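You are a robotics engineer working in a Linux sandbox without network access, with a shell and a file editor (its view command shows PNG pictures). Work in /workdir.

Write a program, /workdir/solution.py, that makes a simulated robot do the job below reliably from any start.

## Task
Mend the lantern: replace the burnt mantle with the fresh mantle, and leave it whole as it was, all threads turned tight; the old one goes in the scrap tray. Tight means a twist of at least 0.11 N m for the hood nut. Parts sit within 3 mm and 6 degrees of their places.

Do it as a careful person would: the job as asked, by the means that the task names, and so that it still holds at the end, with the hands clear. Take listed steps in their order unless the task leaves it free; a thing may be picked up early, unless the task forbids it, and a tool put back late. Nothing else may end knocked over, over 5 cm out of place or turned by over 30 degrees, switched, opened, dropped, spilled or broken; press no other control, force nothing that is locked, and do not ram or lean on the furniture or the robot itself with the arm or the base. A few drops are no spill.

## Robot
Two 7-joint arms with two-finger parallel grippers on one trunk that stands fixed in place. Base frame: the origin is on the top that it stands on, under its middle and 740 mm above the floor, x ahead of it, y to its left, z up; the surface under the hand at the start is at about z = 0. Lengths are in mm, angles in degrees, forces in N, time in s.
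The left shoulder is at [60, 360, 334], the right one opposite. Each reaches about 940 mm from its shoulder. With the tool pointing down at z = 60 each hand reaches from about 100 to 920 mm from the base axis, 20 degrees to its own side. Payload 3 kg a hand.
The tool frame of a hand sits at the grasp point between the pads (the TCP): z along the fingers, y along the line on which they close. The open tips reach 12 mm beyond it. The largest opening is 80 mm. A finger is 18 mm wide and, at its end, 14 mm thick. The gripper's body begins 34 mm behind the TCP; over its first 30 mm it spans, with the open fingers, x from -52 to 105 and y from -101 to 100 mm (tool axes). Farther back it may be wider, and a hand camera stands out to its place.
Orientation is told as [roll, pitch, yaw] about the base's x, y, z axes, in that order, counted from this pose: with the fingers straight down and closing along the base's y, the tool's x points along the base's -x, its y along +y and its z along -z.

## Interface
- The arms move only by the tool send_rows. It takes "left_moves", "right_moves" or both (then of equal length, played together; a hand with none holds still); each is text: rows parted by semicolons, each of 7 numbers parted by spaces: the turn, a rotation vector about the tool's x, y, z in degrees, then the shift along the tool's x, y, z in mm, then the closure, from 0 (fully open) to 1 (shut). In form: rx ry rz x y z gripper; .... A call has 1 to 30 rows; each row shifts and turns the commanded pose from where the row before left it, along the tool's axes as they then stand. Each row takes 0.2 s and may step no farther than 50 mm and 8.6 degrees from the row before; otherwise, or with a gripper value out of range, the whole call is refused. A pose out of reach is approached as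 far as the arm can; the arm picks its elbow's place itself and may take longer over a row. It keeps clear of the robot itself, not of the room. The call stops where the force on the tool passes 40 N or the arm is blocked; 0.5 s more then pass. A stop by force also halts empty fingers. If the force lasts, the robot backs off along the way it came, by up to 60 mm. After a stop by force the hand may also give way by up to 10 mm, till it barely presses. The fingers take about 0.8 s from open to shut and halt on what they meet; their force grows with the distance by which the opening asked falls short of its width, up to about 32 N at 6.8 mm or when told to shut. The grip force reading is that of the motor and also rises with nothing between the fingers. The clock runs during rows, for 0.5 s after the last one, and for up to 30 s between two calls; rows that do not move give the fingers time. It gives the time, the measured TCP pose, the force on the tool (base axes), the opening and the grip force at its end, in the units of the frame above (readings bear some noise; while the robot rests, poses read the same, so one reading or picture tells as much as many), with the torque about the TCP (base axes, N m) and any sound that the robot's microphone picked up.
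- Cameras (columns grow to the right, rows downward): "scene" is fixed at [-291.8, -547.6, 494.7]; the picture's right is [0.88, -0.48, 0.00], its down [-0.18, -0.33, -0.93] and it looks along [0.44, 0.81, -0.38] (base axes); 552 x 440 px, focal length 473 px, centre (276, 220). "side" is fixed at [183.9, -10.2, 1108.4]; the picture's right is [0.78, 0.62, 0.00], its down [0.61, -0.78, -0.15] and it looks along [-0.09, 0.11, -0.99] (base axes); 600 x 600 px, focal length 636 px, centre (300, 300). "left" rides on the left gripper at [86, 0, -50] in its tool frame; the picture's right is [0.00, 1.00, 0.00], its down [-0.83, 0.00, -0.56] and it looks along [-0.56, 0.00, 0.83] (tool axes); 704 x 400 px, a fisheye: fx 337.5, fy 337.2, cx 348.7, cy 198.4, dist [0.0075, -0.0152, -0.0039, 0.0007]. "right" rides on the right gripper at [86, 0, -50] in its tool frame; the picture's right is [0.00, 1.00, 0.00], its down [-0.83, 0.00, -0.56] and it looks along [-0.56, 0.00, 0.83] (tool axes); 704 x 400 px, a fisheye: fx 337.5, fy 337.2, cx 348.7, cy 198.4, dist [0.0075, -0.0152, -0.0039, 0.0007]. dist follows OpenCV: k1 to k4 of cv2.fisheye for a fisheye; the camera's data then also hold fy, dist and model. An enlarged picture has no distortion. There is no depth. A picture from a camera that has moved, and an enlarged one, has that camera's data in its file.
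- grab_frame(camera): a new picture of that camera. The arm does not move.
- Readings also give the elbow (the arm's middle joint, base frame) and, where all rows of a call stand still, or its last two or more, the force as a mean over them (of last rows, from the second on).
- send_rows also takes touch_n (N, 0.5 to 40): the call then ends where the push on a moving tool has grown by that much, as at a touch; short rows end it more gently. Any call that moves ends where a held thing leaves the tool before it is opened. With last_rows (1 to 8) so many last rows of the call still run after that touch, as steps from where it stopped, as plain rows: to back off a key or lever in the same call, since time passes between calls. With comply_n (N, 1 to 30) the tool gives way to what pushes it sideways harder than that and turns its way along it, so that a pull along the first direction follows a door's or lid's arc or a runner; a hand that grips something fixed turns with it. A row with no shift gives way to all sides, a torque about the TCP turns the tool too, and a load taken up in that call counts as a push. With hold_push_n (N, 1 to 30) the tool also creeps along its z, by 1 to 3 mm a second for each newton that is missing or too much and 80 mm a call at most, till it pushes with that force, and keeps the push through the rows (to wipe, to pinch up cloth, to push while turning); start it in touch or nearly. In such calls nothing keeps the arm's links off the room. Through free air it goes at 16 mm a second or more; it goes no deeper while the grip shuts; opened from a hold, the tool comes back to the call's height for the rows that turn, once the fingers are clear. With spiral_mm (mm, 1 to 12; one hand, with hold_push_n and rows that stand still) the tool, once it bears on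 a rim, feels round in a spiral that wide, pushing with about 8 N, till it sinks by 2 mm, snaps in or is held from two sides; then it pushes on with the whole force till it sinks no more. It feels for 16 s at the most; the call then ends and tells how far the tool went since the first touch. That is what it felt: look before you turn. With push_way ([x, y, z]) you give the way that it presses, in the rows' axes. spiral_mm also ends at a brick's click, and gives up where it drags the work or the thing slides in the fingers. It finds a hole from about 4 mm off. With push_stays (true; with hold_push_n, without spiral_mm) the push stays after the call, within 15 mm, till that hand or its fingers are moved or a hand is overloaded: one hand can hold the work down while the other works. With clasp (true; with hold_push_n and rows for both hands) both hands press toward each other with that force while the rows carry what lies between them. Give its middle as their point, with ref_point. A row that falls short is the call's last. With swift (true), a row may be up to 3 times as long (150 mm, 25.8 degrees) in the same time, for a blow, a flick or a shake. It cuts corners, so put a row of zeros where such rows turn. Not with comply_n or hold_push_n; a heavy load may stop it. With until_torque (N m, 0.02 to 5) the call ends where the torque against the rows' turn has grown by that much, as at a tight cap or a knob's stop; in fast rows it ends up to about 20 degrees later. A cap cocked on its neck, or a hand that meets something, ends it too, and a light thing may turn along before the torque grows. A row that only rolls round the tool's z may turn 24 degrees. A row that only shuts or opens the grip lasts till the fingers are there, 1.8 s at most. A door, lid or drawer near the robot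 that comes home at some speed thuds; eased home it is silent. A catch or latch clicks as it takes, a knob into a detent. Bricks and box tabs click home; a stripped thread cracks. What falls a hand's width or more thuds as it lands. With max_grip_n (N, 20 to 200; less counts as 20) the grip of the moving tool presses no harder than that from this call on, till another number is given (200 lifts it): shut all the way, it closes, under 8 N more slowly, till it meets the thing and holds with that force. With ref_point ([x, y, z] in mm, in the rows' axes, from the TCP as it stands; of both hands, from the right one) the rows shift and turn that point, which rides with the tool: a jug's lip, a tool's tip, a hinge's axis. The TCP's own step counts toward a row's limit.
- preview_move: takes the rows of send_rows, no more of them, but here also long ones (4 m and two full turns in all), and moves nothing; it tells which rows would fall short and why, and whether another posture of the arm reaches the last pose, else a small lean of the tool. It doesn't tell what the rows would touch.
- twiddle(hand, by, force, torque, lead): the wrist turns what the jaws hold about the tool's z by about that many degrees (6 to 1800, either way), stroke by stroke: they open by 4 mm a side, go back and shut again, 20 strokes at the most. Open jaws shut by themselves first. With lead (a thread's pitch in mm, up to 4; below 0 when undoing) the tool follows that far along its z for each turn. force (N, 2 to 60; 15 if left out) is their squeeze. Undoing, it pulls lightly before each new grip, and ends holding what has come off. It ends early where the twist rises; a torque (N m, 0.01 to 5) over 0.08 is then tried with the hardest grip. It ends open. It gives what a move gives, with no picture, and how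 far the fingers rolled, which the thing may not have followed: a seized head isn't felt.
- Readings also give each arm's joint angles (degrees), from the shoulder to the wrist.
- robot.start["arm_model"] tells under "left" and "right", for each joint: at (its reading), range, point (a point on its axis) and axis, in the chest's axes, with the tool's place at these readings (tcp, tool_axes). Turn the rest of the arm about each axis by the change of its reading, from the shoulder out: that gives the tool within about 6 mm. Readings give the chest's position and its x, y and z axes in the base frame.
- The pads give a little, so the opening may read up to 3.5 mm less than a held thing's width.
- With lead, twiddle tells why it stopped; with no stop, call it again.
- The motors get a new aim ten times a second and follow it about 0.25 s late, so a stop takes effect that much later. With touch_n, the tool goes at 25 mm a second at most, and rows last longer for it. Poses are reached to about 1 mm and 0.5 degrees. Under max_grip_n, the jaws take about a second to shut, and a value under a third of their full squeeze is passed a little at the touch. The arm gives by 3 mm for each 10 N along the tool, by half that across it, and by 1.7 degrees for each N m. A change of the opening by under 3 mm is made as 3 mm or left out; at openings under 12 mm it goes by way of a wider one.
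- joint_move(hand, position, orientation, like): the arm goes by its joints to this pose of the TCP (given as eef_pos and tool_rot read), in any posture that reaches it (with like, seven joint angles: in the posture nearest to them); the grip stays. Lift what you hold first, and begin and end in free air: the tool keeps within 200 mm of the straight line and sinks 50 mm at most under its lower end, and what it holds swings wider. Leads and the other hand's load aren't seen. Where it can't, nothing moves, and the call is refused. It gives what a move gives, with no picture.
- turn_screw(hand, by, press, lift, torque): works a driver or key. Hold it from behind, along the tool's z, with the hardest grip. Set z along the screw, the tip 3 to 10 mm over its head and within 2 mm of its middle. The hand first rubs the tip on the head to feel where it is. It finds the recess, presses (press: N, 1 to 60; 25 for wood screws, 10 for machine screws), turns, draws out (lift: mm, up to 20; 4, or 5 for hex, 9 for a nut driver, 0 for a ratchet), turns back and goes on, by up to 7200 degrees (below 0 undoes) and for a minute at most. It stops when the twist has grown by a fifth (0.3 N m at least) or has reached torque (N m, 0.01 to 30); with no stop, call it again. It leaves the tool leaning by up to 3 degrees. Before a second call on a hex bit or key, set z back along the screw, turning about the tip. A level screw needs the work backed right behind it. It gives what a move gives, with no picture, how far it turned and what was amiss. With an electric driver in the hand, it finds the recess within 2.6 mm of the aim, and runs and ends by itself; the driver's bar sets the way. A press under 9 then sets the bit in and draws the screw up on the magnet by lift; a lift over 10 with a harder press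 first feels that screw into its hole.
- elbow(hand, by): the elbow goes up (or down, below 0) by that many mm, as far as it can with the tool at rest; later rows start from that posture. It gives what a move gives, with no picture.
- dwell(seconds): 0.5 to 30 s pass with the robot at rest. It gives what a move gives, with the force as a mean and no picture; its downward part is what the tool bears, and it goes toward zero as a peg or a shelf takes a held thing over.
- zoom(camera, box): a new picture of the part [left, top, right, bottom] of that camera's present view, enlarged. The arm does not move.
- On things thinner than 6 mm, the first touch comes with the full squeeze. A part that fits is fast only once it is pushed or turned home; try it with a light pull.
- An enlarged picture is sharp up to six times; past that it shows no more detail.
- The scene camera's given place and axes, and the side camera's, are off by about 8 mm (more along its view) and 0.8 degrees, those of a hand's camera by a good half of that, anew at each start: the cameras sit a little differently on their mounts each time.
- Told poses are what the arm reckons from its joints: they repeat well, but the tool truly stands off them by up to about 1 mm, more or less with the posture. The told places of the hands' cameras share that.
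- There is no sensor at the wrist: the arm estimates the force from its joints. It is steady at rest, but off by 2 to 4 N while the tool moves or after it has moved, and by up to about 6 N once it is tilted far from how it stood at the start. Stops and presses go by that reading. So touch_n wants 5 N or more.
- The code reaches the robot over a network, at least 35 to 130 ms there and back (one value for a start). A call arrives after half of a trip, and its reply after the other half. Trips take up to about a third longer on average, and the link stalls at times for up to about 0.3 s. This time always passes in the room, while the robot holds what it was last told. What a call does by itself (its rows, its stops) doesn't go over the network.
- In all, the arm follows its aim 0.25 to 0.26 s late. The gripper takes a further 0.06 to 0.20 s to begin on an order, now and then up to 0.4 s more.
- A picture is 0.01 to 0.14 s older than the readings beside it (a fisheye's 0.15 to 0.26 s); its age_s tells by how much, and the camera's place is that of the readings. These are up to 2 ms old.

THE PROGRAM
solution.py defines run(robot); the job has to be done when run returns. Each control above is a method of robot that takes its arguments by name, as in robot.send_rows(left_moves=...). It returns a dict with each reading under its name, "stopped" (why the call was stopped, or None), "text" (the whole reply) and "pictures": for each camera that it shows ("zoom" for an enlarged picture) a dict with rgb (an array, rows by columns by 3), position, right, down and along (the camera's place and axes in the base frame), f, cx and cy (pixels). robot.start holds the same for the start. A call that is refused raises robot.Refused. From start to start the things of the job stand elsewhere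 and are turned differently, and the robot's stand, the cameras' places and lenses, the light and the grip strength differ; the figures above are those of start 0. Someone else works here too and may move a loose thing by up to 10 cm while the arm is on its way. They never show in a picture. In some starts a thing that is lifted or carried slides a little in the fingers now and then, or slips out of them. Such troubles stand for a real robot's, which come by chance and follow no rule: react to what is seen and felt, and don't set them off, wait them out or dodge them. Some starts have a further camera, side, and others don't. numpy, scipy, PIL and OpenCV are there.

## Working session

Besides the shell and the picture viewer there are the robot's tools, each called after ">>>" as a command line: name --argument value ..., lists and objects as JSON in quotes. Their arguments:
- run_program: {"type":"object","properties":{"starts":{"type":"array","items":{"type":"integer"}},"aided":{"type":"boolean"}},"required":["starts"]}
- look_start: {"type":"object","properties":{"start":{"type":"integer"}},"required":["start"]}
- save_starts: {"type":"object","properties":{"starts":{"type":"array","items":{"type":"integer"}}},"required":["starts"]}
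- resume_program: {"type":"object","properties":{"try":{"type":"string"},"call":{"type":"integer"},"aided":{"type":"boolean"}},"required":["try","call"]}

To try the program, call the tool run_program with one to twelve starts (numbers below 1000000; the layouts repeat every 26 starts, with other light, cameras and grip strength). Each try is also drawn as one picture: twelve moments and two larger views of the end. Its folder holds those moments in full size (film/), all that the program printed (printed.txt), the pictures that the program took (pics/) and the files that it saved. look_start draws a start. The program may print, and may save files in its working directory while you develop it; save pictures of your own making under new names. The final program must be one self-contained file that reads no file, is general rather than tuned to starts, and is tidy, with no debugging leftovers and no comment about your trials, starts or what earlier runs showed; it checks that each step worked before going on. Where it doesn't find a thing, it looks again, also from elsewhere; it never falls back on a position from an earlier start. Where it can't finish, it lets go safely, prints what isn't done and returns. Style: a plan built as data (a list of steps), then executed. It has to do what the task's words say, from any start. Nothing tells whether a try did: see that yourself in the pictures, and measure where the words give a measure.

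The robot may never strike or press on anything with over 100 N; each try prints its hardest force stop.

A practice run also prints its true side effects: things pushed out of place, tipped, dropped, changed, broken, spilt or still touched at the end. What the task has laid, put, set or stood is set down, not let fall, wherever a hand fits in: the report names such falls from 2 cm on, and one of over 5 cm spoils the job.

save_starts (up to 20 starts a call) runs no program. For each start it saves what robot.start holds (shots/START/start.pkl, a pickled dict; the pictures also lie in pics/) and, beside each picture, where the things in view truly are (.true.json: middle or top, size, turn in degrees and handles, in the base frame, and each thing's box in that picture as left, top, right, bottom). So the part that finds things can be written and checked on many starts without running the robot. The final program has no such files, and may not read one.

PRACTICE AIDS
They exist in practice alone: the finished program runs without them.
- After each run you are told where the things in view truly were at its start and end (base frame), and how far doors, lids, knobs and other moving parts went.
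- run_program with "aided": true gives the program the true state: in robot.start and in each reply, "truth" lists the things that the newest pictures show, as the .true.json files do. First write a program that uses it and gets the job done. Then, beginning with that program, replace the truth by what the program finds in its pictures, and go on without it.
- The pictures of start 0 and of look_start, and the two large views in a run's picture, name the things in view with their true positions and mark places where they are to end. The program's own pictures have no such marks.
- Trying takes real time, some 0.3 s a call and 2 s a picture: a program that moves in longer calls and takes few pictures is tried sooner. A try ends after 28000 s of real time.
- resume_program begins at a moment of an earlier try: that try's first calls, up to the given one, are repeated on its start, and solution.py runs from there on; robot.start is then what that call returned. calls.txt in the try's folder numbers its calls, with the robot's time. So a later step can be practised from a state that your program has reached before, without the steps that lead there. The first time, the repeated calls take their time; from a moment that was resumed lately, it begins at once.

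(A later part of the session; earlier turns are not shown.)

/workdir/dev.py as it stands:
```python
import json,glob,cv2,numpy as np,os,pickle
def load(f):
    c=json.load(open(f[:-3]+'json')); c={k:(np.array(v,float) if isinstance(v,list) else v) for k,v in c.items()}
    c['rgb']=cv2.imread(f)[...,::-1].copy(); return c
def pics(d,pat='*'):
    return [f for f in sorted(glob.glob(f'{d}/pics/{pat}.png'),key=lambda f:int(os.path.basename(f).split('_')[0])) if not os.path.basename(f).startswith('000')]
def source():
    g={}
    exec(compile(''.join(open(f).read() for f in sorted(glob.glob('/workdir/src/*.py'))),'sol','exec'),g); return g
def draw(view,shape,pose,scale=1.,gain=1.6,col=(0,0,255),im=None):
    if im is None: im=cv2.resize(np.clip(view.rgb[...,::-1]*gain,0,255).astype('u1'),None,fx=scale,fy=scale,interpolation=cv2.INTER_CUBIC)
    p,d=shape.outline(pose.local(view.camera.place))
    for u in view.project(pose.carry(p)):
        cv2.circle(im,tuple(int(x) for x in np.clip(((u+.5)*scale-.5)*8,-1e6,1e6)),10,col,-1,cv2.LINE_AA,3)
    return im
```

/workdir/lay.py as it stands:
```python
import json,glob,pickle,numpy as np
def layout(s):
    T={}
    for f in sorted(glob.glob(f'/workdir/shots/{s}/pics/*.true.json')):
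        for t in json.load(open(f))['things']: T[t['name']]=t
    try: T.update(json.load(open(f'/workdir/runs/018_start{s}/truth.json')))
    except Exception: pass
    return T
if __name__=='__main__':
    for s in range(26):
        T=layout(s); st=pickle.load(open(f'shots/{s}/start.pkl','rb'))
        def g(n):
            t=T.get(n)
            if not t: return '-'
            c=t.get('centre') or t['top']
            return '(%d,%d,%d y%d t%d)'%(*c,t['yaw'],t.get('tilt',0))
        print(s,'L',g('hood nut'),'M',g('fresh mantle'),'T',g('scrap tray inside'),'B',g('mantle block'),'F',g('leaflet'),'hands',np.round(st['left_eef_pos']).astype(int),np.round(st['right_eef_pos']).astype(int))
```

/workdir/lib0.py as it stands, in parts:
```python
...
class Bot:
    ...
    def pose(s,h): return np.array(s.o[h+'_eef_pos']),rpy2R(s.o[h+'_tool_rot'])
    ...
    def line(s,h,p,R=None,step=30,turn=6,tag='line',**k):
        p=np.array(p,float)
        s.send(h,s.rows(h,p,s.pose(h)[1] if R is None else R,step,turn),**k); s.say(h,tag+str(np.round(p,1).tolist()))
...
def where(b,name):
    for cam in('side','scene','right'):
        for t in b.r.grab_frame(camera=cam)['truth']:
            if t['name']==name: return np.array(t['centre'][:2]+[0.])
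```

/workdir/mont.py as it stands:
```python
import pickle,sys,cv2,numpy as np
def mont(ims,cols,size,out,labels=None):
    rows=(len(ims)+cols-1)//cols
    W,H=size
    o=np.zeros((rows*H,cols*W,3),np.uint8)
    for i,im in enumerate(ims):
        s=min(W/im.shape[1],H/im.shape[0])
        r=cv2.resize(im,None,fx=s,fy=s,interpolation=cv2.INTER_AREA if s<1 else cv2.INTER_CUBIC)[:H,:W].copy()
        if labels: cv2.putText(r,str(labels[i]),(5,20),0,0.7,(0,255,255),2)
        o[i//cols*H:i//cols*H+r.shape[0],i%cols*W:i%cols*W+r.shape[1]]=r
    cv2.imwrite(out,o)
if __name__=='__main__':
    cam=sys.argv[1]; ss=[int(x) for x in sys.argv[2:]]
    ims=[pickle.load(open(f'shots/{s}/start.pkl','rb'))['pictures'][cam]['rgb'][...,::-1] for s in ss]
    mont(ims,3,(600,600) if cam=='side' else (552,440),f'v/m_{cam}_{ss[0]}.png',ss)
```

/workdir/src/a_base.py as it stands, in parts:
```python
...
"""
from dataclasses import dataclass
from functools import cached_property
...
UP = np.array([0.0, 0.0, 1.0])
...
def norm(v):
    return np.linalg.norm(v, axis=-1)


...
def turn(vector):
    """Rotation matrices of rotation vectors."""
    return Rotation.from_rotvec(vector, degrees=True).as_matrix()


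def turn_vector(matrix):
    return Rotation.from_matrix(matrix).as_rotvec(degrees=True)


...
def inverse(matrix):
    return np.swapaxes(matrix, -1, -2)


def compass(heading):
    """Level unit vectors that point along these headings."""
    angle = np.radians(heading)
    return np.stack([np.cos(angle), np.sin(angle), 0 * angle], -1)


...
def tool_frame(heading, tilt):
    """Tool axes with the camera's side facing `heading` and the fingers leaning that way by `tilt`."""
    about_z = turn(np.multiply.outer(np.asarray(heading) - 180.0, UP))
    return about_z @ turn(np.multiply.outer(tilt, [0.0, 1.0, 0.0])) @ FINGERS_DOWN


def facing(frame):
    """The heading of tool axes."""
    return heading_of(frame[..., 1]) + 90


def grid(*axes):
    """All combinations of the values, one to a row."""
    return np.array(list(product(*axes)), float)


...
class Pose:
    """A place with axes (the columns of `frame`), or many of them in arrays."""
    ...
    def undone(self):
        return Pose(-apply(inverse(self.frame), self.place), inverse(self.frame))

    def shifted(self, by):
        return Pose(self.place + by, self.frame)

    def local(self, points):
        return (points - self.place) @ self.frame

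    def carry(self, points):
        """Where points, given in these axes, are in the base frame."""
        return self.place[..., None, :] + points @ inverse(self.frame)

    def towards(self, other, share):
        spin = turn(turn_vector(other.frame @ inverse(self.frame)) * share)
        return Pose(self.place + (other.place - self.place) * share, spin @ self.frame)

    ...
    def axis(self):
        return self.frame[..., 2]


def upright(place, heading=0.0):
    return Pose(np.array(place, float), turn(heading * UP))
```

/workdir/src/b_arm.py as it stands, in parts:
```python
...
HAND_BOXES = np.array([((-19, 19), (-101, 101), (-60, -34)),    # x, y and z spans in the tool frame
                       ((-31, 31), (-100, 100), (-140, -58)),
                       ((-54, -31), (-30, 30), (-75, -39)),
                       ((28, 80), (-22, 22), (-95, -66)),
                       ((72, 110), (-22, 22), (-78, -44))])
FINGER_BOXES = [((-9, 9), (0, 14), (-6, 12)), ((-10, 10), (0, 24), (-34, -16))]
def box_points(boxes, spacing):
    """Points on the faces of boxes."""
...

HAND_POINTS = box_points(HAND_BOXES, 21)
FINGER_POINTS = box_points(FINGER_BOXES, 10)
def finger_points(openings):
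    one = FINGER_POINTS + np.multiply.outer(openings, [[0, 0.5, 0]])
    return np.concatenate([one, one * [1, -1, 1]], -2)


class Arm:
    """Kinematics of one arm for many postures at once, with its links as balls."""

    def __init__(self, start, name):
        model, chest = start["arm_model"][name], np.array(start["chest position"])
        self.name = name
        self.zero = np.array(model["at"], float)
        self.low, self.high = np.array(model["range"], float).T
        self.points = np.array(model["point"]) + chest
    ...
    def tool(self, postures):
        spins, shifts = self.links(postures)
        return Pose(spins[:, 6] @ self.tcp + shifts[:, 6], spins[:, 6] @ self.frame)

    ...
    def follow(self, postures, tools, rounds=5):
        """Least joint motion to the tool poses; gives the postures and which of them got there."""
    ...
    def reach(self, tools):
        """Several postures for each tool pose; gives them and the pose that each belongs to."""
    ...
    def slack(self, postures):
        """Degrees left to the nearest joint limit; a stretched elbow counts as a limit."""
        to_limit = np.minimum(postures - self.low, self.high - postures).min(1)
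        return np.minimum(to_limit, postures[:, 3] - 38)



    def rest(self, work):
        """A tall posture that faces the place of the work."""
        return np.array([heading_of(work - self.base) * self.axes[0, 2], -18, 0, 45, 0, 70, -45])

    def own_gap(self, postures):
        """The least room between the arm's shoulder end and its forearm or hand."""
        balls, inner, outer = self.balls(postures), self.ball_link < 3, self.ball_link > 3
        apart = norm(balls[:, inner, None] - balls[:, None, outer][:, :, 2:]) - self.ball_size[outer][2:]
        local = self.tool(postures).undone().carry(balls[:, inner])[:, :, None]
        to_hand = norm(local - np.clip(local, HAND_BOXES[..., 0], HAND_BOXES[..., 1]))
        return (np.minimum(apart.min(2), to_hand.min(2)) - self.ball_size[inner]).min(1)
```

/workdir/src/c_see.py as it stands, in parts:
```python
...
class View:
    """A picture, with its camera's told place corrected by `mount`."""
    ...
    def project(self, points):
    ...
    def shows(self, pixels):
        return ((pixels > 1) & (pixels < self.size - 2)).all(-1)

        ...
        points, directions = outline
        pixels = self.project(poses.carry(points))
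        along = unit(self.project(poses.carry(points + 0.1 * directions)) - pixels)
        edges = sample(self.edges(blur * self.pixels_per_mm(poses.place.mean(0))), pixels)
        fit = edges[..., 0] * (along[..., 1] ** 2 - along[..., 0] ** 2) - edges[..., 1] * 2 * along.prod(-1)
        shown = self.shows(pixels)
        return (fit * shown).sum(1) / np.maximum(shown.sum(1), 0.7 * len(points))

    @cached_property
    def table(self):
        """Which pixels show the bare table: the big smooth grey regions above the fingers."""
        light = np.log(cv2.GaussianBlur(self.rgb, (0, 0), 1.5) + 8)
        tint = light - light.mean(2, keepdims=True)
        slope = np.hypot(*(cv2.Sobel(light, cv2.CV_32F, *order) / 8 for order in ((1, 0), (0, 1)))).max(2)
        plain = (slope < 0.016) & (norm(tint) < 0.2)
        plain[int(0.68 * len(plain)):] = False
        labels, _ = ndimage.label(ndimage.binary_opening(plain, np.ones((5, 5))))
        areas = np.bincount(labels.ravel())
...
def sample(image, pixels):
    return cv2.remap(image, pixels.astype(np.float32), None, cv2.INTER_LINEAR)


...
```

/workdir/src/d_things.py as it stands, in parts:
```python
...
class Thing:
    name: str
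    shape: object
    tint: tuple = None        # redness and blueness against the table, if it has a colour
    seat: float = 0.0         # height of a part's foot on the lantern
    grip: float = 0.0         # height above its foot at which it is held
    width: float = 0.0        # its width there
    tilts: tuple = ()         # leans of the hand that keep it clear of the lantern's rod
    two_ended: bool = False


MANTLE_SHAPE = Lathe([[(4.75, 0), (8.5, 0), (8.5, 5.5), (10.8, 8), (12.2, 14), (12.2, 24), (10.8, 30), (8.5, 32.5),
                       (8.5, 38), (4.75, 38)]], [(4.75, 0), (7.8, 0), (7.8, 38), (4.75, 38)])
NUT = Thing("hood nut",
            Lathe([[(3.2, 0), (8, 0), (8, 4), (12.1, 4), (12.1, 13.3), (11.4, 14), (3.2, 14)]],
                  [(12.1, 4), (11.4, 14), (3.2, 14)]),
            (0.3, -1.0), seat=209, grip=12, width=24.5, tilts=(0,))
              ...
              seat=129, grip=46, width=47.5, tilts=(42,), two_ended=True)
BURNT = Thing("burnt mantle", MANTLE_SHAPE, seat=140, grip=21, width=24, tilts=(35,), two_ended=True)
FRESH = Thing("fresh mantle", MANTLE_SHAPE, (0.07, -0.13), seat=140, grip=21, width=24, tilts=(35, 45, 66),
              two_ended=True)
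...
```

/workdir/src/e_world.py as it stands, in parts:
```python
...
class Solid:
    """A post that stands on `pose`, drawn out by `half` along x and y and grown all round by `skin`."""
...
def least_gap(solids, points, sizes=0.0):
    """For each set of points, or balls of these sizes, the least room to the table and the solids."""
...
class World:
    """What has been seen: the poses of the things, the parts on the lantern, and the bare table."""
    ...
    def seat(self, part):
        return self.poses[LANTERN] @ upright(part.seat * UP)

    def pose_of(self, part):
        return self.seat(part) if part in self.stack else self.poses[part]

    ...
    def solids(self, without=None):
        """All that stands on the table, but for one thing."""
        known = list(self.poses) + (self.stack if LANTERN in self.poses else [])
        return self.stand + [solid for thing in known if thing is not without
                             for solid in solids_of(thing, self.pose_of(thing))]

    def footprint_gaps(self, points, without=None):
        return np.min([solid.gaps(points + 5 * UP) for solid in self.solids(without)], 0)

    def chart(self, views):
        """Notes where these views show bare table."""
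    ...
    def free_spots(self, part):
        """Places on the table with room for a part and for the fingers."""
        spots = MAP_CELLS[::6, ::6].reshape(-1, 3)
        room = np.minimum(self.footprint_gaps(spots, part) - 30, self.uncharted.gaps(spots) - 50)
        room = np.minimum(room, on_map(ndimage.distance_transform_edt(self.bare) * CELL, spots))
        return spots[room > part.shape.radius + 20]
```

```bash
cd /workdir; python3 - <<'E'
a=open('src/a_base.py').read()
a=a.replace('from dataclasses import dataclass','from dataclasses import dataclass, replace').replace('return np.array(list(product(*axes)), float)','return np.array(list(product(*axes)), float).reshape(-1, len(axes))')
open('src/a_base.py','w').write(a)
a=open('src/c_see.py').read()
a=a.replace('''    @cached_property
    def colours(self):''','''    def shows_bare(self, points):
        pixels = self.project(points)
        return self.shows(pixels) & (sample(self.table.astype(np.float32), pixels) > 0.5)

    @cached_property
    def colours(self):''')
if not a.startswith('\n'): a='\n\n'+a
open('src/c_see.py','w').write(a)
E
cat > src/f_route.py <<'E'


# ---------------------------------------------------------------------------- choosing the moves

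STROKE = 120                  # the nut is turned in strokes of this angle
PAD_DEPTH = 4.0               # a part is held this far beyond the TCP
LOOK_BACK = 65.0              # the hand stands back by this much to look before it acts


def on_lantern(pose):
    return pose.place[..., 2] > 100


def rolled(tool, angle):
    return Pose(tool.place, tool.frame @ turn(angle * UP))


def angle_between(one, other):
    return norm(turn_vector(other.frame @ inverse(one.frame)))


def steps_between(start, end, stride, swing):
    """Poses from `start` on to `end`, no farther apart than `stride` and `swing`."""
    needed = np.maximum(norm(end.place - start.place) / stride, angle_between(start, end) / swing)
    count = int(np.ceil(np.max(needed, initial=1)))
    return [start.towards(end, (step + 1) / count) for step in range(count)]


@dataclass
class Route:
    """A way to carry a part, or many of them in arrays. `hold` is the tool's pose in the part's axes."""
    posture: np.ndarray
    source: Pose
    hold: Pose
    opening: np.ndarray
    goal: Pose
    lift: np.ndarray
    cost: np.ndarray

    def __getitem__(self, index):
        return Route(*(field[index] for field in vars(self).values()))

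    def over(self, pose):
        rise = np.where(on_lantern(pose), ABOVE_ROD - pose.place[..., 2], self.lift)
        return (pose @ self.hold).shifted(np.multiply.outer(rise, UP))

    def before(self, pose):
        over = self.over(pose)
        return over.shifted(-LOOK_BACK * compass(facing(over.frame)))

    def back_from(self, pose):
        return pose @ self.hold @ upright(-LOOK_BACK * UP)

    def passing(self, strain):
        """Those that are not too tight, with the strain added to their cost."""
        return replace(self, cost=self.cost + strain ** 2)[strain < 1]

    def best(self, count, noise=0.0):
        return self[np.argsort(self.cost + noise)[:count]]


class Planner:
    """Tries moves of one arm against the world, with the other arm as it stands in `other_posture`."""

    def __init__(self, world, arm, other, other_posture, part=None):
        self.arm, self.part, self.random = arm, part, world.random
        balls = zip(other.balls(other_posture[None])[0], other.ball_size)
        hand = other.tool(other_posture[None])[0] @ upright(-140 * UP)
        self.solids = world.solids(part) + [world.uncharted, Solid(hand, 112, 152)]
        self.solids += [Solid(upright(centre), skin=size) for centre, size in balls]

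    def strain(self, postures, openings, loads=None):
        """How tight the postures are; 1 or more means too tight. `loads` are the carried part's poses."""
        arm, tools = self.arm, self.arm.tool(postures)
        outer = arm.ball_link > 2
        needs = [(5, arm.slack(postures)), (10, arm.own_gap(postures)),
                 (10, least_gap(self.solids, arm.balls(postures)[:, outer], arm.ball_size[outer])),
                 (4, least_gap(self.solids, tools.carry(HAND_POINTS))),
                 (1.3, least_gap(self.solids, tools.carry(finger_points(openings))))]
        if loads is not None:
            rim = self.part.shape.radius * compass(np.arange(0, 360, 30))
            needs.append((7, least_gap(self.solids, loads.carry(np.r_[rim, rim + self.part.shape.height * UP]))))
        return norm(np.stack([need / np.maximum(room, 0.1) for need, room in needs], -1))

    def sift(self, routes, legs, loaded=()):
        """The routes that get through these tool poses in turn; the part counts on the `loaded` legs."""
        postures, worst = routes.posture.copy(), np.zeros(len(routes.cost))
        for leg, (start, end) in enumerate(zip([self.arm.tool(postures)] + legs, legs)):
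            for tools in steps_between(start, end, 40, 20):
                live = np.flatnonzero(worst < 1)
                postures[live], there = self.arm.follow(postures[live], tools[live], 4)
                loads = tools[live] @ routes.hold[live].undone() if leg in loaded else None
                strain = np.where(there, self.strain(postures[live], routes.opening[live], loads), 1)
                worst[live] = np.maximum(worst[live], strain)
        return routes.passing(worst)

    def strokes(self, routes, end):
        """The poses that turning the nut adds at one end of the routes."""
        twisted = self.part is NUT and on_lantern(end).any()
        return [rolled(end @ routes.hold, share * STROKE) for share in (-0.5, 0.5, 0)] if twisted else []

    def grasps(self, sources, tilts):
        """Ways to take the part at any of these poses, as routes that lead nowhere yet."""
        which, headings, tilts, spare = grid(range(len(sources.place)), range(0, 360, 15), tilts, (16, 7)).T
        sources, frames = sources[which.astype(int)], tool_frame(headings, tilts)
        holds = Pose(self.part.grip * UP - PAD_DEPTH * frames[..., 2], frames)
        too_low = 2.5 - (sources @ holds).carry(FINGER_POINTS)[..., 2].min(1)
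        holds = holds.shifted(-np.clip(too_low, 0, 3)[:, None] * holds.axis)
        tools = sources @ holds
        level = np.flatnonzero((np.abs(tools.frame[:, 2, 1]) < 0.1) & (tools.axis[:, 2] < -0.3))
        clear = level[least_gap(self.solids, tools[level].carry(HAND_POINTS)) > 4]
        postures, index = self.arm.reach(tools[clear])
        index = clear[index]
        cost = 0.25 * (spare[index] < 10) + 0.05 * (postures[:, 2] / 60) ** 2
        routes = Route(postures, sources[index], holds[index], self.part.width + spare[index], sources[index], 0 * cost, cost)
        routes = routes.passing(self.strain(routes.posture, routes.opening))
        routes = routes.best(120, 0.2 * self.random.random(len(routes.cost)))
        return self.sift(routes, self.strokes(routes, routes.source) + [routes.back_from(routes.source)])

    def carries(self, grasps, goals, goal_costs):
        """Routes from these grasps to any of the goals, the best first."""
        grasp, goal = grid(range(len(grasps.cost)), range(len(goal_costs))).astype(int).T
        routes = replace(grasps[grasp], goal=goals[goal])
        start, end = routes.source @ routes.hold, routes.goal @ routes.hold
        swing = angle_between(start, end)
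        routes.cost += goal_costs[goal] + 0.3 * (swing / 120) ** 2
        routes = routes[(end.axis[:, 2] < -0.3) & (swing < 160)]
        routes = routes.best(500, 0.6 * self.random.random(len(routes.cost)))
        postures, there = routes.posture, True
        for tools in steps_between(routes.source @ routes.hold, routes.goal @ routes.hold, 150, 40):
            postures, there = self.arm.follow(postures, tools, 4)
        routes = routes.passing(np.where(there, self.strain(postures, routes.opening), 1))
        routes = routes.best(30, 0.2 * self.random.random(len(routes.cost)))
        route, lift = grid(range(len(routes.cost)), (70, 150, 245)).T
        routes = replace(routes[route.astype(int)], lift=lift)
        routes.cost += lift / 3000
        legs = [routes.over(routes.source), routes.before(routes.goal), routes.over(routes.goal), routes.goal @ routes.hold,
                *self.strokes(routes, routes.goal), routes.back_from(routes.goal)]
        return self.sift(routes, legs, loaded=(1, 2)).best(10)
E
cat > t4.py <<'E'
from dev import *
from lay import layout
import time,sys
globals().update(source())
def make(s):
    st=pickle.load(open(f'shots/{s}/start.pkl','rb')); T=layout(s)
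    arms={h:Arm(st,h) for h in('left','right')}
    w=World(arms.values()); w.random=np.random.default_rng(0)
    L=np.array(T['hood nut']['centre'][:2]+[0.]); w.poses[LANTERN]=upright(L)
    t=T['scrap tray inside']; w.poses[TRAY]=upright(t['top'][:2]+[0],t['yaw'])
    b=T.get('mantle block')
    if b: w.poses[BLOCK]=upright(b['centre'][:2]+[0],b['yaw'])
    m=T['fresh mantle']; c=np.array(m['centre'])
    if m['tilt']>45:
        ax=compass(np.array(m['yaw']*1.)); w.poses[FRESH]=Pose(c-19*ax,np.array([UP,np.cross(ax,UP),ax]).T)
    else: w.poses[FRESH]=upright(c-19*UP)
    X=MAP_CELLS[...,0];Y=MAP_CELLS[...,1]
    w.bare=(X>-60)&(X<(450 if 'leaflet' not in T else 650))&(abs(Y)<600)&(w.footprint_gaps(MAP_CELLS)>10)
    if 'leaflet' in T:
        f=T['leaflet']; l=upright(f['centre'],f['yaw']).local(MAP_CELLS); w.bare&=~((abs(l[...,0])<225)&(abs(l[...,1])<115))
    class V:
        bare=w.bare.copy()
        def shows_bare(s,p): return s.bare
    w.chart([V()])
    return st,arms,w,L
def stack(ps): return Pose(np.array([p.place for p in ps]),np.array([p.frame for p in ps]))
def spread(places,yaws):
    g=grid(range(len(places)),yaws); return Pose(places[g[:,0].astype(int)],turn(np.outer(g[:,1],UP)))
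def plan(w,arms,L,part,goals,costs,tilts):
    src=w.pose_of(part); S=[src]
    if abs(src.axis[2])<.5: S.append(src@Pose(part.shape.height*UP,turn([180,0,0])))
    out=[]
    for h,o in(('left','right'),('right','left')):
        p=Planner(w,arms[h],arms[o],arms[o].rest(L),part)
        g=p.grasps(stack(S),tilts); r=p.carries(g,goals,costs)
        out.append((r.cost[0] if len(r.cost) else 9,h,len(g.cost),r))
    c,h,n,r=min(out,key=lambda x:x[0])
    if c==9: return None,'NONE %d/%d'%(out[0][2],out[1][2])
    r=r[0]
    return r,'%s%s %.2f h%d>%d l%d'%(h[0],'+' if max(o[0] for o in out)<9 else ' ',c,facing((r.source@r.hold).frame)%360,facing((r.goal@r.hold).frame)%360,r.lift)
if __name__=='__main__':
  for s in [int(x) for x in sys.argv[1:]]:
    st,arms,w,L=make(s); t0=time.time(); line=[]
    for part in(NUT,HOOD,GUARD,GLOBE):
        spots=w.free_spots(part); G=spread(spots,range(0,360,30))
        r,t=plan(w,arms,L,part,G,norm(G.place-L)/600,part.tilts); line.append(t+(' (%d,%d)'%tuple(r.goal.place[:2]) if r else ''))
        w.stack.pop(); w.poses[part]=r.goal if r else upright([600,0,0])
    G=spread(w.poses[TRAY].carry(grid((-20,0,20),(-12,0,12),[4])),range(0,360,15))
    r,t=plan(w,arms,L,BURNT,G,norm(G.place-w.poses[TRAY].place)/200,BURNT.tilts); line.append(t); w.stack.pop()
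    G=spread(w.seat(FRESH).place[None],range(0,360,15))
    r,t=plan(w,arms,L,FRESH,G,np.zeros(24),FRESH.tilts); line.append(t)
    print(s,'%.0fs'%(time.time()-t0),' | '.join(line),flush=True)
E
(OMP_NUM_THREADS=1 python3 t4.py 0 1 2 3 4 5 6 7 8 9 10 11 12 > v/p1.txt 2>&1 &  OMP_NUM_THREADS=1 python3 t4.py 13 14 15 16 17 18 19 20 21 22 23 24 25 > v/p2.txt 2>&1; wait); cat v/p1.txt v/p2.txt
```

```text
0 9s r+ 1.12 h239>209 l245 (380,-30) | r+ 1.01 h285>285 l245 (410,60) | r+ 1.33 h195>195 l245 (320,-120) | r+ 1.28 h255>255 l245 (470,-90) | NONE 0/0 | NONE 0/0
1 12s r+ 1.16 h330>330 l245 (350,-30) | r+ 0.98 h15>345 l245 (320,210) | l+ 1.27 h90>90 l245 (380,60) | l+ 1.15 h150>150 l245 (80,-120) | NONE 0/0 | r+ 0.75 h135>165 l70
2 7s r  1.02 h239>239 l245 (380,60) | r  0.93 h0>0 l245 (320,-30) | r+ 1.51 h135>104 l245 (470,30) | r+ 1.38 h135>135 l245 (410,-90) | NONE 0/0 | NONE 0/0
3 10s r+ 1.13 h210>210 l245 (350,-60) | r+ 0.98 h255>255 l245 (380,30) | l+ 1.28 h105>105 l245 (260,-120) | r+ 1.27 h270>239 l245 (380,-150) | NONE 0/0 | r  1.38 h90>120 l150
4 7s r  1.42 h239>209 l245 (230,-60) | r  1.19 h330>330 l245 (410,330) | l+ 1.49 h105>105 l245 (260,-150) | r+ 1.35 h195>135 l245 (260,390) | NONE 0/0 | NONE 0/0
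5 6s l  1.03 h90>120 l245 (320,-150) | l  0.91 h120>89 l245 (320,0) | l+ 1.38 h120>89 l245 (290,120) | l+ 1.30 h29>359 l245 (350,-240) | NONE 0/0 | NONE 22/12
6 8s l  1.06 h150>180 l245 (350,-30) | l  0.92 h0>0 l245 (350,-300) | r+ 1.53 h225>225 l245 (110,120) | l+ 1.30 h0>0 l245 (470,-330) | NONE 0/0 | r  0.80 h239>239 l70
7 7s r  1.02 h239>209 l245 (350,30) | r  0.88 h60>60 l245 (380,150) | r+ 1.42 h195>195 l245 (380,-60) | r+ 1.31 h135>104 l245 (470,90) | NONE 0/0 | NONE 0/0
8 6s l  1.01 h120>120 l245 (290,-120) | l  0.88 h60>60 l245 (290,-240) | l+ 1.29 h150>119 l245 (260,-30) | l+ 1.38 h210>239 l245 (260,-360) | NONE 0/0 | l  1.08 h225>210 l70
9 6s l  1.00 h120>150 l245 (320,-120) | l  0.86 h29>29 l245 (320,-300) | l+ 1.31 h150>119 l245 (260,-30) | l+ 1.38 h165>134 l245 (230,120) | NONE 0/0 | NONE 8/16
10 8s l  1.06 h120>150 l245 (290,0) | l  0.90 h15>15 l245 (350,-270) | l+ 1.48 h135>104 l245 (290,120) | l+ 1.38 h300>330 l245 (410,-360) | NONE 0/0 | r+ 1.04 h210>225 l70
11 10s r+ 1.13 h239>239 l245 (350,-60) | r+ 0.98 h239>239 l245 (380,30) | l+ 1.30 h135>135 l245 (110,-120) | l+ 1.21 h150>150 l245 (320,-150) | NONE 0/0 | NONE 0/0
12 11s l+ 1.22 h75>75 l245 (230,-180) | l+ 1.16 h29>59 l245 (320,-30) | r+ 1.29 h239>270 l245 (290,120) | l+ 1.20 h75>75 l245 (320,-150) | NONE 0/0 | r  0.80 h150>195 l70
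13 10s r+ 1.14 h239>239 l245 (350,-30) | l+ 1.46 h15>15 l245 (110,-150) | r+ 1.28 h195>195 l245 (200,240) | l+ 1.23 h120>120 l245 (440,-30) | NONE 0/0 | NONE 0/0
14 10s l+ 1.23 h90>90 l245 (320,-90) | r+ 1.16 h315>315 l245 (320,120) | l+ 1.29 h165>165 l245 (140,-180) | r+ 1.16 h225>195 l245 (50,150) | NONE 0/0 | NONE 57/23
15 10s l+ 1.13 h60>60 l245 (350,0) | l+ 0.94 h29>29 l245 (380,-120) | r+ 1.29 h225>225 l245 (110,120) | r+ 1.14 h255>285 l245 (320,90) | NONE 0/0 | NONE 0/16
16 7s r  1.03 h255>224 l245 (350,30) | r  0.93 h300>300 l245 (380,120) | r+ 1.42 h135>135 l245 (320,-60) | r+ 1.33 h150>119 l245 (440,0) | NONE 0/0 | NONE 0/0
17 10s r+ 1.12 h210>210 l245 (350,-60) | r+ 1.00 h300>300 l245 (290,240) | l+ 1.31 h150>150 l245 (80,-120) | r+ 1.22 h195>164 l245 (320,-150) | NONE 0/0 | r  1.13 h105>150 l150
18 8s r  0.98 h270>270 l245 (380,90) | r  0.87 h270>270 l245 (440,180) | r+ 1.29 h195>195 l245 (290,0) | r+ 1.24 h165>134 l245 (410,-30) | NONE 0/0 | NONE 0/0
19 6s r  1.04 h330>330 l245 (290,0) | r  1.48 h210>179 l150 (260,360) | r+ 1.40 h239>239 l245 (230,-90) | r+ 1.43 h150>150 l245 (50,180) | NONE 0/0 | NONE 0/16
20 7s l  1.01 h135>165 l245 (380,-60) | l  0.89 h105>105 l245 (320,30) | l+ 1.35 h0>30 l245 (410,-270) | l+ 1.27 h120>120 l245 (260,120) | NONE 0/0 | NONE 0/0
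21 7s r  1.03 h239>239 l245 (350,60) | r  0.93 h29>359 l245 (290,-30) | r+ 1.45 h120>89 l245 (440,90) | r+ 1.29 h150>119 l245 (410,-30) | NONE 0/0 | NONE 0/0
22 6s l  1.00 h120>120 l245 (320,-150) | l  0.90 h315>315 l245 (290,-240) | r+ 1.33 h255>255 l245 (290,30) | l+ 1.41 h135>104 l245 (260,210) | NONE 0/0 | NONE 0/0
23 7s l  1.00 h29>29 l245 (320,-60) | l  0.89 h45>45 l245 (230,0) | l+ 1.42 h330>330 l245 (410,-360) | l+ 1.27 h330>0 l245 (350,30) | NONE 0/0 | NONE 0/0
24 8s r  0.97 h239>239 l245 (410,90) | r  0.85 h315>315 l245 (320,30) | r+ 1.42 h60>60 l245 (500,180) | r+ 1.23 h150>119 l245 (440,0) | NONE 0/0 | NONE 0/0
25 6s l  1.04 h120>120 l245 (320,0) | l  0.94 h330>300 l245 (260,-270) | l+ 1.49 h29>59 l245 (320,120) | r+ 1.36 h239>209 l245 (50,120) | NONE 0/0 | NONE 0/0
```

```bash
cd /workdir; python3 - <<'E'
a=open('src/f_route.py').read()
a=a.replace('''        """How tight the postures are; 1 or more means too tight. `loads` are the carried part's poses."""''','''        """Room needed over room left, in several respects, for each posture. `loads` are the part's poses."""''')
a=a[:a.index("        outer = arm.ball_link > 2")]+'''        outer = arm.ball_link > 2
        rooms = [(5, arm.slack(postures)), (10, arm.own_gap(postures)),
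                 (12, least_gap(self.solids, arm.balls(postures)[:, outer], arm.ball_size[outer])),
                 (6, least_gap(self.solids, tools.carry(HAND_POINTS))),
                 (1.3, least_gap(self.solids, tools.carry(jaw_points(openings)))),
                 (7, np.full(len(postures), ROOMY) if loads is None else least_gap(self.solids, loads.carry(self.part.rims)))]
        return np.stack([need / np.maximum(room, 0.1) for need, room in rooms], -1)

'''+a[a.index("    def sift("):]
a=a.replace("return replace(self, cost=self.cost + strain ** 2)[strain < 1]","return replace(self, cost=self.cost + (strain ** 2).sum(1))[strain.max(1) < 1]")
a=a.replace("routes.posture.copy(), np.zeros(len(routes.cost))","routes.posture.copy(), np.zeros((len(routes.cost), 6))").replace("np.flatnonzero(worst < 1)","np.flatnonzero(worst.max(1) < 1)")
a=a.replace("np.where(there, self.strain(postures[live]","np.where(there[:, None], self.strain(postures[live]").replace("np.where(there, self.strain(postures, routes.opening)","np.where(there[:, None], self.strain(postures, routes.opening)")
a=a.replace("postures, there = routes.posture, True","postures = routes.posture").replace("HAND_POINTS)) > 4]","HAND_POINTS)) > 6]")
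open('src/f_route.py','w').write(a)
a=open('src/b_arm.py').read()
a=a[:a.index("HAND_POINTS = ")]+'''BODY_POINTS = box_points(HAND_BOXES, 21)
IN_PALM = (np.abs(BODY_POINTS) < [20, 45, 57]).all(1)
HAND_POINTS = BODY_POINTS[~IN_PALM]
FINGER_POINTS = box_points(FINGER_BOXES, 10)


def jaw_points(openings):
    """Points on the fingers and on the palm between them: what has to come close to things."""
    one = FINGER_POINTS + np.multiply.outer(openings, [[0, 0.5, 0]])
    return np.concatenate([one, one * [1, -1, 1], np.tile(BODY_POINTS[IN_PALM], (len(one), 1, 1))], 1)


'''+a[a.index("class Arm:"):]
open('src/b_arm.py','w').write(a)
a=open('src/d_things.py').read()
a=a.replace('''    two_ended: bool = False
''','''    two_ended: bool = False

    @property
    def rims(self):
        """Points round its foot and round its top."""
        rim = self.shape.radius * compass(np.arange(0, 360, 30))
        return np.r_[rim, rim + self.shape.height * UP]
''')
a=a.replace("seat=140, grip=21, width=24, tilts=(35,)","seat=140, grip=22, width=24, tilts=(40,)").replace("tilts=(35, 45, 66)","tilts=(40, 48, 66)")
open('src/d_things.py','w').write(a)
a=open('t4.py').read()
a=a.replace('''    print(s,''','''    if r is None:
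        spots=w.free_spots(FRESH); src=w.poses[FRESH]; G=spread(spots,range(0,360,30)); G=G@Pose(src.place*UP*(abs(src.axis[2])<.5),src.frame)
        r,t=plan(w,arms,L,FRESH,G,norm(G.place-[300,0,0])/600,(0,15,30,45,66,78,90)); line.append('RELAY '+t)
        if r is not None:
            w.poses[FRESH]=r.goal; G=spread(w.seat(FRESH).place[None],range(0,360,15))
            r,t=plan(w,arms,L,FRESH,G,np.zeros(24),FRESH.tilts); line.append(t)
    line=[l.split(' h')[0] for l in line[:4]]+line[4:]
    print(s,''')
open('t4.py','w').write(a)
E
cat > p.sh <<'E'
(OMP_NUM_THREADS=1 python3 $1 0 1 2 3 4 5 6 7 8 9 10 11 12 > v/p1.txt 2>&1 &  OMP_NUM_THREADS=1 python3 $1 13 14 15 16 17 18 19 20 21 22 23 24 25 > v/p2.txt 2>&1; wait); cat v/p1.txt v/p2.txt
E
bash p.sh t4.py
```

```text
0 12s r+ 1.39 | r+ 1.15 | r+ 1.08 | r+ 1.25 | l+ 2.08 h150>195 l245 | NONE 0/0 | RELAY NONE 0/0
1 13s r+ 1.45 | r+ 1.15 | l+ 1.03 | l+ 1.08 | r+ 1.33 h195>195 l245 | r+ 1.21 h135>180 l70
2 9s r  1.28 | r  1.18 | r+ 1.27 | r+ 1.32 | r+ 1.39 h135>180 l245 | NONE 0/0 | RELAY NONE 0/0
3 10s r+ 1.41 | r+ 1.16 | l+ 1.03 | r+ 1.22 | l  2.56 h135>180 l245 | r  2.67 h90>120 l150
4 9s r  1.88 | r  1.38 | r+ 1.39 | l+ 1.45 | l  1.47 h105>135 l70 | NONE 0/0 | RELAY NONE 0/0
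5 9s l  1.30 | l  1.07 | r+ 1.12 | r+ 1.53 | r+ 2.17 h225>165 l245 | l  2.86 h150>165 l70
6 10s l  1.44 | l  1.07 | r+ 1.32 | l+ 1.51 | l+ 1.58 h150>210 l245 | r+ 1.26 h255>240 l70
7 10s r  1.25 | r  1.02 | r+ 1.10 | r+ 1.32 | r+ 1.46 h210>225 l245 | NONE 0/0 | RELAY NONE 0/0
8 9s l  1.24 | l  0.96 | l+ 1.22 | l+ 1.54 | r+ 1.55 h239>209 l245 | NONE 0/0 | RELAY NONE 4/0
9 9s l  1.30 | l  1.08 | l+ 1.26 | l+ 1.48 | l+ 1.47 h180>165 l245 | l  2.27 h239>194 l70
10 10s l  1.33 | l  1.12 | l+ 1.28 | l+ 1.39 | r+ 2.08 h225>210 l245 | r+ 1.44 h210>225 l70
11 11s r+ 1.43 | r+ 1.14 | l+ 1.09 | l+ 1.15 | l+ 1.65 h150>210 l245 | NONE 0/0 | RELAY NONE 0/18
12 12s l+ 1.54 | l+ 1.32 | l+ 1.05 | r+ 1.02 | NONE 117/115 | r+ 1.23 h150>195 l150
13 14s r+ 1.42 | r+ 1.18 | l+ 1.07 | l+ 1.17 | l+ 1.23 h135>165 l245 | r+ 1.69 h255>255 l150
14 11s l+ 1.55 | l+ 1.35 | l+ 1.09 | r+ 1.10 | r+ 1.73 h210>195 l245 | l+ 1.99 h225>180 l70
15 13s l+ 1.43 | l+ 1.22 | r+ 1.06 | r+ 1.20 | l+ 1.27 h165>180 l245 | NONE 0/0 | RELAY l  2.35 h75>105 l245 | r+ 1.29 h150>195 l70
16 8s r  1.27 | r  1.11 | r+ 1.20 | r+ 1.29 | l+ 1.58 h135>150 l245 | NONE 0/0 | RELAY NONE 0/0
17 11s r+ 1.42 | r+ 1.17 | l+ 1.12 | r+ 1.17 | NONE 120/120 | r  1.50 h105>150 l150
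18 10s r  1.23 | r  0.96 | r+ 1.04 | r+ 1.11 | r+ 1.33 h210>210 l245 | NONE 0/0 | RELAY NONE 0/0
19 7s r  1.28 | r  1.85 | l+ 1.31 | r+ 2.32 | NONE 120/114 | NONE 0/0 | RELAY NONE 0/0
20 11s l  1.28 | l  1.08 | l+ 1.13 | r+ 1.28 | r  2.39 h195>150 l245 | NONE 0/0 | RELAY r+ 1.09 h45>45 l70 | NONE 16/0
21 9s r  1.26 | r  1.09 | r+ 1.23 | r+ 1.27 | l+ 1.38 h120>120 l245 | NONE 0/0 | RELAY NONE 0/0
22 8s l  1.30 | l  1.06 | r+ 1.16 | l+ 1.30 | r+ 2.24 h255>255 l245 | NONE 0/0 | RELAY NONE 0/0
23 11s l  1.24 | l  1.10 | r+ 1.37 | r+ 1.41 | r  1.68 h225>195 l245 | NONE 0/0 | RELAY l  0.89 h90>90 l70 | r+ 1.23 h285>254 l70
24 9s r  1.20 | r  0.97 | r+ 1.18 | r+ 1.21 | l+ 1.47 h135>120 l245 | NONE 0/0 | RELAY NONE 0/0
25 7s l  1.29 | l  1.11 | r+ 1.57 | l+ 1.37 | r+ 1.59 h255>255 l245 | NONE 0/0 | RELAY NONE 0/0
```

```bash
cd /workdir; cat > t5.py <<'E'
from t4 import *
from mont import mont
I=Pose(np.zeros(3),np.eye(3))
def wire(im,v,s,sc,col=(0,0,255)):
    for z in np.linspace(0,s.height,4):
        a=compass(np.arange(0,361,10.)); p=a*s.radius+np.c_[np.sign(a[:,:2]+1e-9)*s.half,0*a[:,0]]+z*UP
        u=(v.project(s.pose.carry(p))+.5)*sc; cv2.polylines(im,[u.astype(np.int32)],True,col,1,cv2.LINE_AA)
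ims=[]
for s,f,c in((0,'shots/0/pics/000_scene.png',(150,230)),(7,'shots/7/pics/000_scene.png',None),(0,pics('runs/018_start0')[1],None),(0,pics('runs/018_start0')[2],None),(0,pics('runs/018_start0')[4],None),(0,pics('runs/018_start0')[5],None)):
    st,arms,w,L=make(s); v=View(load(f),I); sc=3
    im=cv2.resize(np.clip(v.rgb[...,::-1]*1.3,0,255).astype('u1'),None,fx=sc,fy=sc,interpolation=cv2.INTER_CUBIC)
    for so in w.stand: wire(im,v,so,sc)
    best=min([v.project(np.array([40,y,110.])) for y in((360,) if 'scene' in f else (360,-360))],key=lambda u:abs(u[0]-v.size[0]/2))*sc
    x,y=np.clip(best-350,0,v.size*sc-700).astype(int); ims.append(im[y:y+700,x:x+700])
mont(ims,3,(640,640),'v/a.png')
E
python3 t5.py
```

```text
(no output)
```

View /workdir/v/a.png

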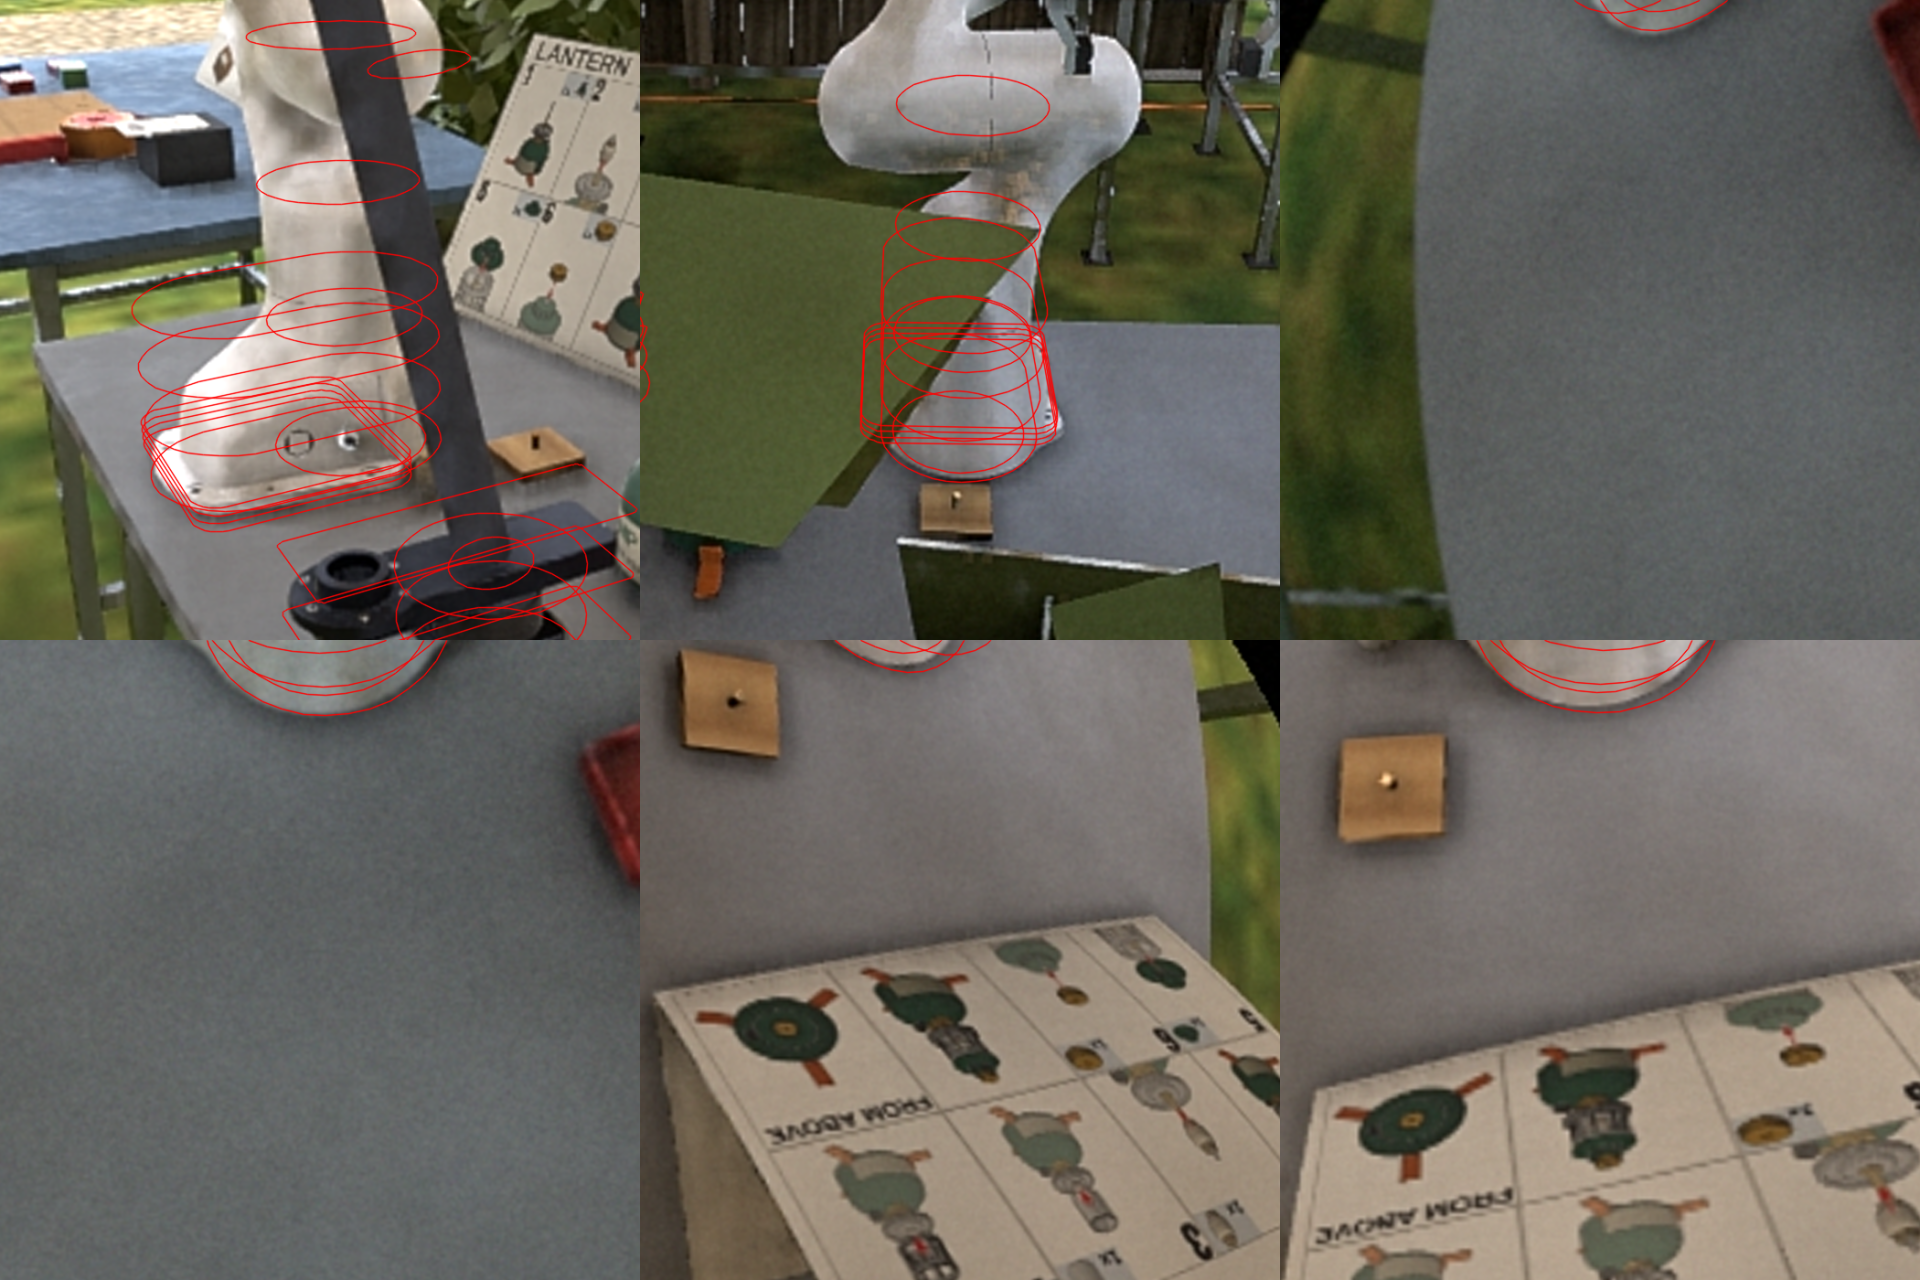

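```bash
cd /workdir; cat > t6.py <<'E'
from t4 import *
for s in [int(x) for x in sys.argv[1:]]:
    st,arms,w,L=make(s); w.stack=[]
    src=w.poses[FRESH]; S=[src]
    lying=abs(src.axis[2])<.5
    if lying: S.append(src@Pose(38*UP,turn([180,0,0])))
    S=stack(S)
    g=grid(range(len(S.place)),range(0,360,5),(66,78,90,105,120) if lying else (-20,-10,0,10,20,30,40,48))
    fr=tool_frame(g[:,1],g[:,2]); holds=Pose(21*UP-(6 if lying else 4)*fr[...,2],fr); T=S[g[:,0].astype(int)]@holds
    ok=(abs(T.frame[:,2,1])<.1)&(T.axis[:,2]<-.3); g=g[ok];T=T[ok]
    out=[]
    for name,sol in(('all',w.solids(FRESH)+[w.uncharted]),('noleaf',w.solids(FRESH))):
        gap=np.minimum(least_gap(sol,T.carry(HAND_POINTS)),least_gap(sol,T.carry(jaw_points(np.full(len(g),31.))))*4)
        gap=np.minimum(gap,least_gap(sol,T.carry(np.array([[0,0,-150.],[0,0,-195],[0,0,-235]])),52))
        r=[]
        for t in np.unique(g[:,2]):
            k=np.flatnonzero(g[:,2]==t); b=k[np.argmax(gap[k])]
            if gap[b]>3: r.append('t%d:%d@%d(%d)'%(t,gap[b],facing(T.frame[b])%360,(gap[k]>6).sum()))
        out.append(name+' '+' '.join(r))
    print(s,src.place.round().astype(int),'\n    '.join(out))
E
python3 t6.py 0 2 4 7 8 11 16 18 19 21 22 24 25
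```

```text
0 [ 82 239   0] all t-20:13@280(9) t-10:3@280(0) t40:4@155(0) t48:9@94(6)
    noleaf t-20:13@280(9) t-10:3@280(0) t40:4@155(0) t48:9@94(6)
2 [188 303  12] all 
    noleaf 
4 [124 184   0] all 
    noleaf 
7 [ 90 174   0] all t-20:8@180(2)
    noleaf t-20:8@180(2) t40:4@0(0) t48:4@0(0)
8 [ 199 -296   12] all t-20:33@0(19) t-10:25@5(19) t0:16@5(17) t10:11@250(2) t20:17@155(6) t30:23@155(10) t40:30@155(18) t48:21@160(18)
    noleaf t-20:33@0(19) t-10:25@5(19) t0:16@5(17) t10:11@250(2) t20:17@155(6) t30:23@155(10) t40:30@155(18) t48:21@160(18)
11 [249 262   0] all t-20:26@185(10) t-10:22@185(12) t0:15@165(9) t30:5@29(0) t40:10@34(1) t48:9@40(2)
    noleaf t-20:28@5(68) t-10:46@20(72) t0:52@335(72) t10:46@340(72) t20:41@94(72) t30:31@54(54) t40:19@54(48) t48:9@100(39)
16 [188 304   0] all t-10:11@315(3) t0:8@325(1)
    noleaf t-20:9@25(3) t-10:12@315(3) t0:8@325(1) t20:8@205(1) t30:11@210(2) t40:18@210(5) t48:9@200(7)
18 [299 343   0] all t-20:5@215(0) t-10:5@210(0)
    noleaf t-20:28@54(30) t-10:42@94(32) t0:39@85(32) t10:32@70(36) t20:41@200(44) t30:31@190(30) t40:19@185(32) t48:9@200(20)
19 [148  46  12] all t66:5@326(0) t78:6@326(1) t90:7@326(1) t105:5@146(0) t120:5@146(0)
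    noleaf t66:5@326(0) t78:6@326(1) t90:7@326(1) t105:5@146(0) t120:5@146(0)
21 [230 273   0] all t-20:9@120(1) t-10:11@115(5) t0:11@40(11) t10:12@205(7) t20:10@305(3)
    noleaf t-20:26@34(15) t-10:19@29(17) t0:15@60(20) t10:12@205(8) t20:22@205(8) t30:26@200(12) t40:19@195(16) t48:9@200(16)
22 [ 128 -215    0] all t10:4@29(0)
    noleaf t10:4@29(0)
24 [276 337   0] all t-20:25@100(11) t-10:25@120(21) t0:25@54(23) t10:22@210(26) t20:19@310(7) t30:20@285(8) t40:19@275(7) t48:9@270(7)
    noleaf t-20:28@54(25) t-10:40@75(25) t0:32@75(23) t10:22@210(26) t20:29@210(15) t30:31@205(23) t40:19@195(23) t48:9@200(24)
25 [ 352 -168   12] all t78:6@176(1) t90:17@176(3) t105:15@356(1) t120:9@356(1)
    noleaf t66:11@356(1) t78:17@356(4) t90:23@356(6) t105:15@176(2) t120:9@176(2)
```

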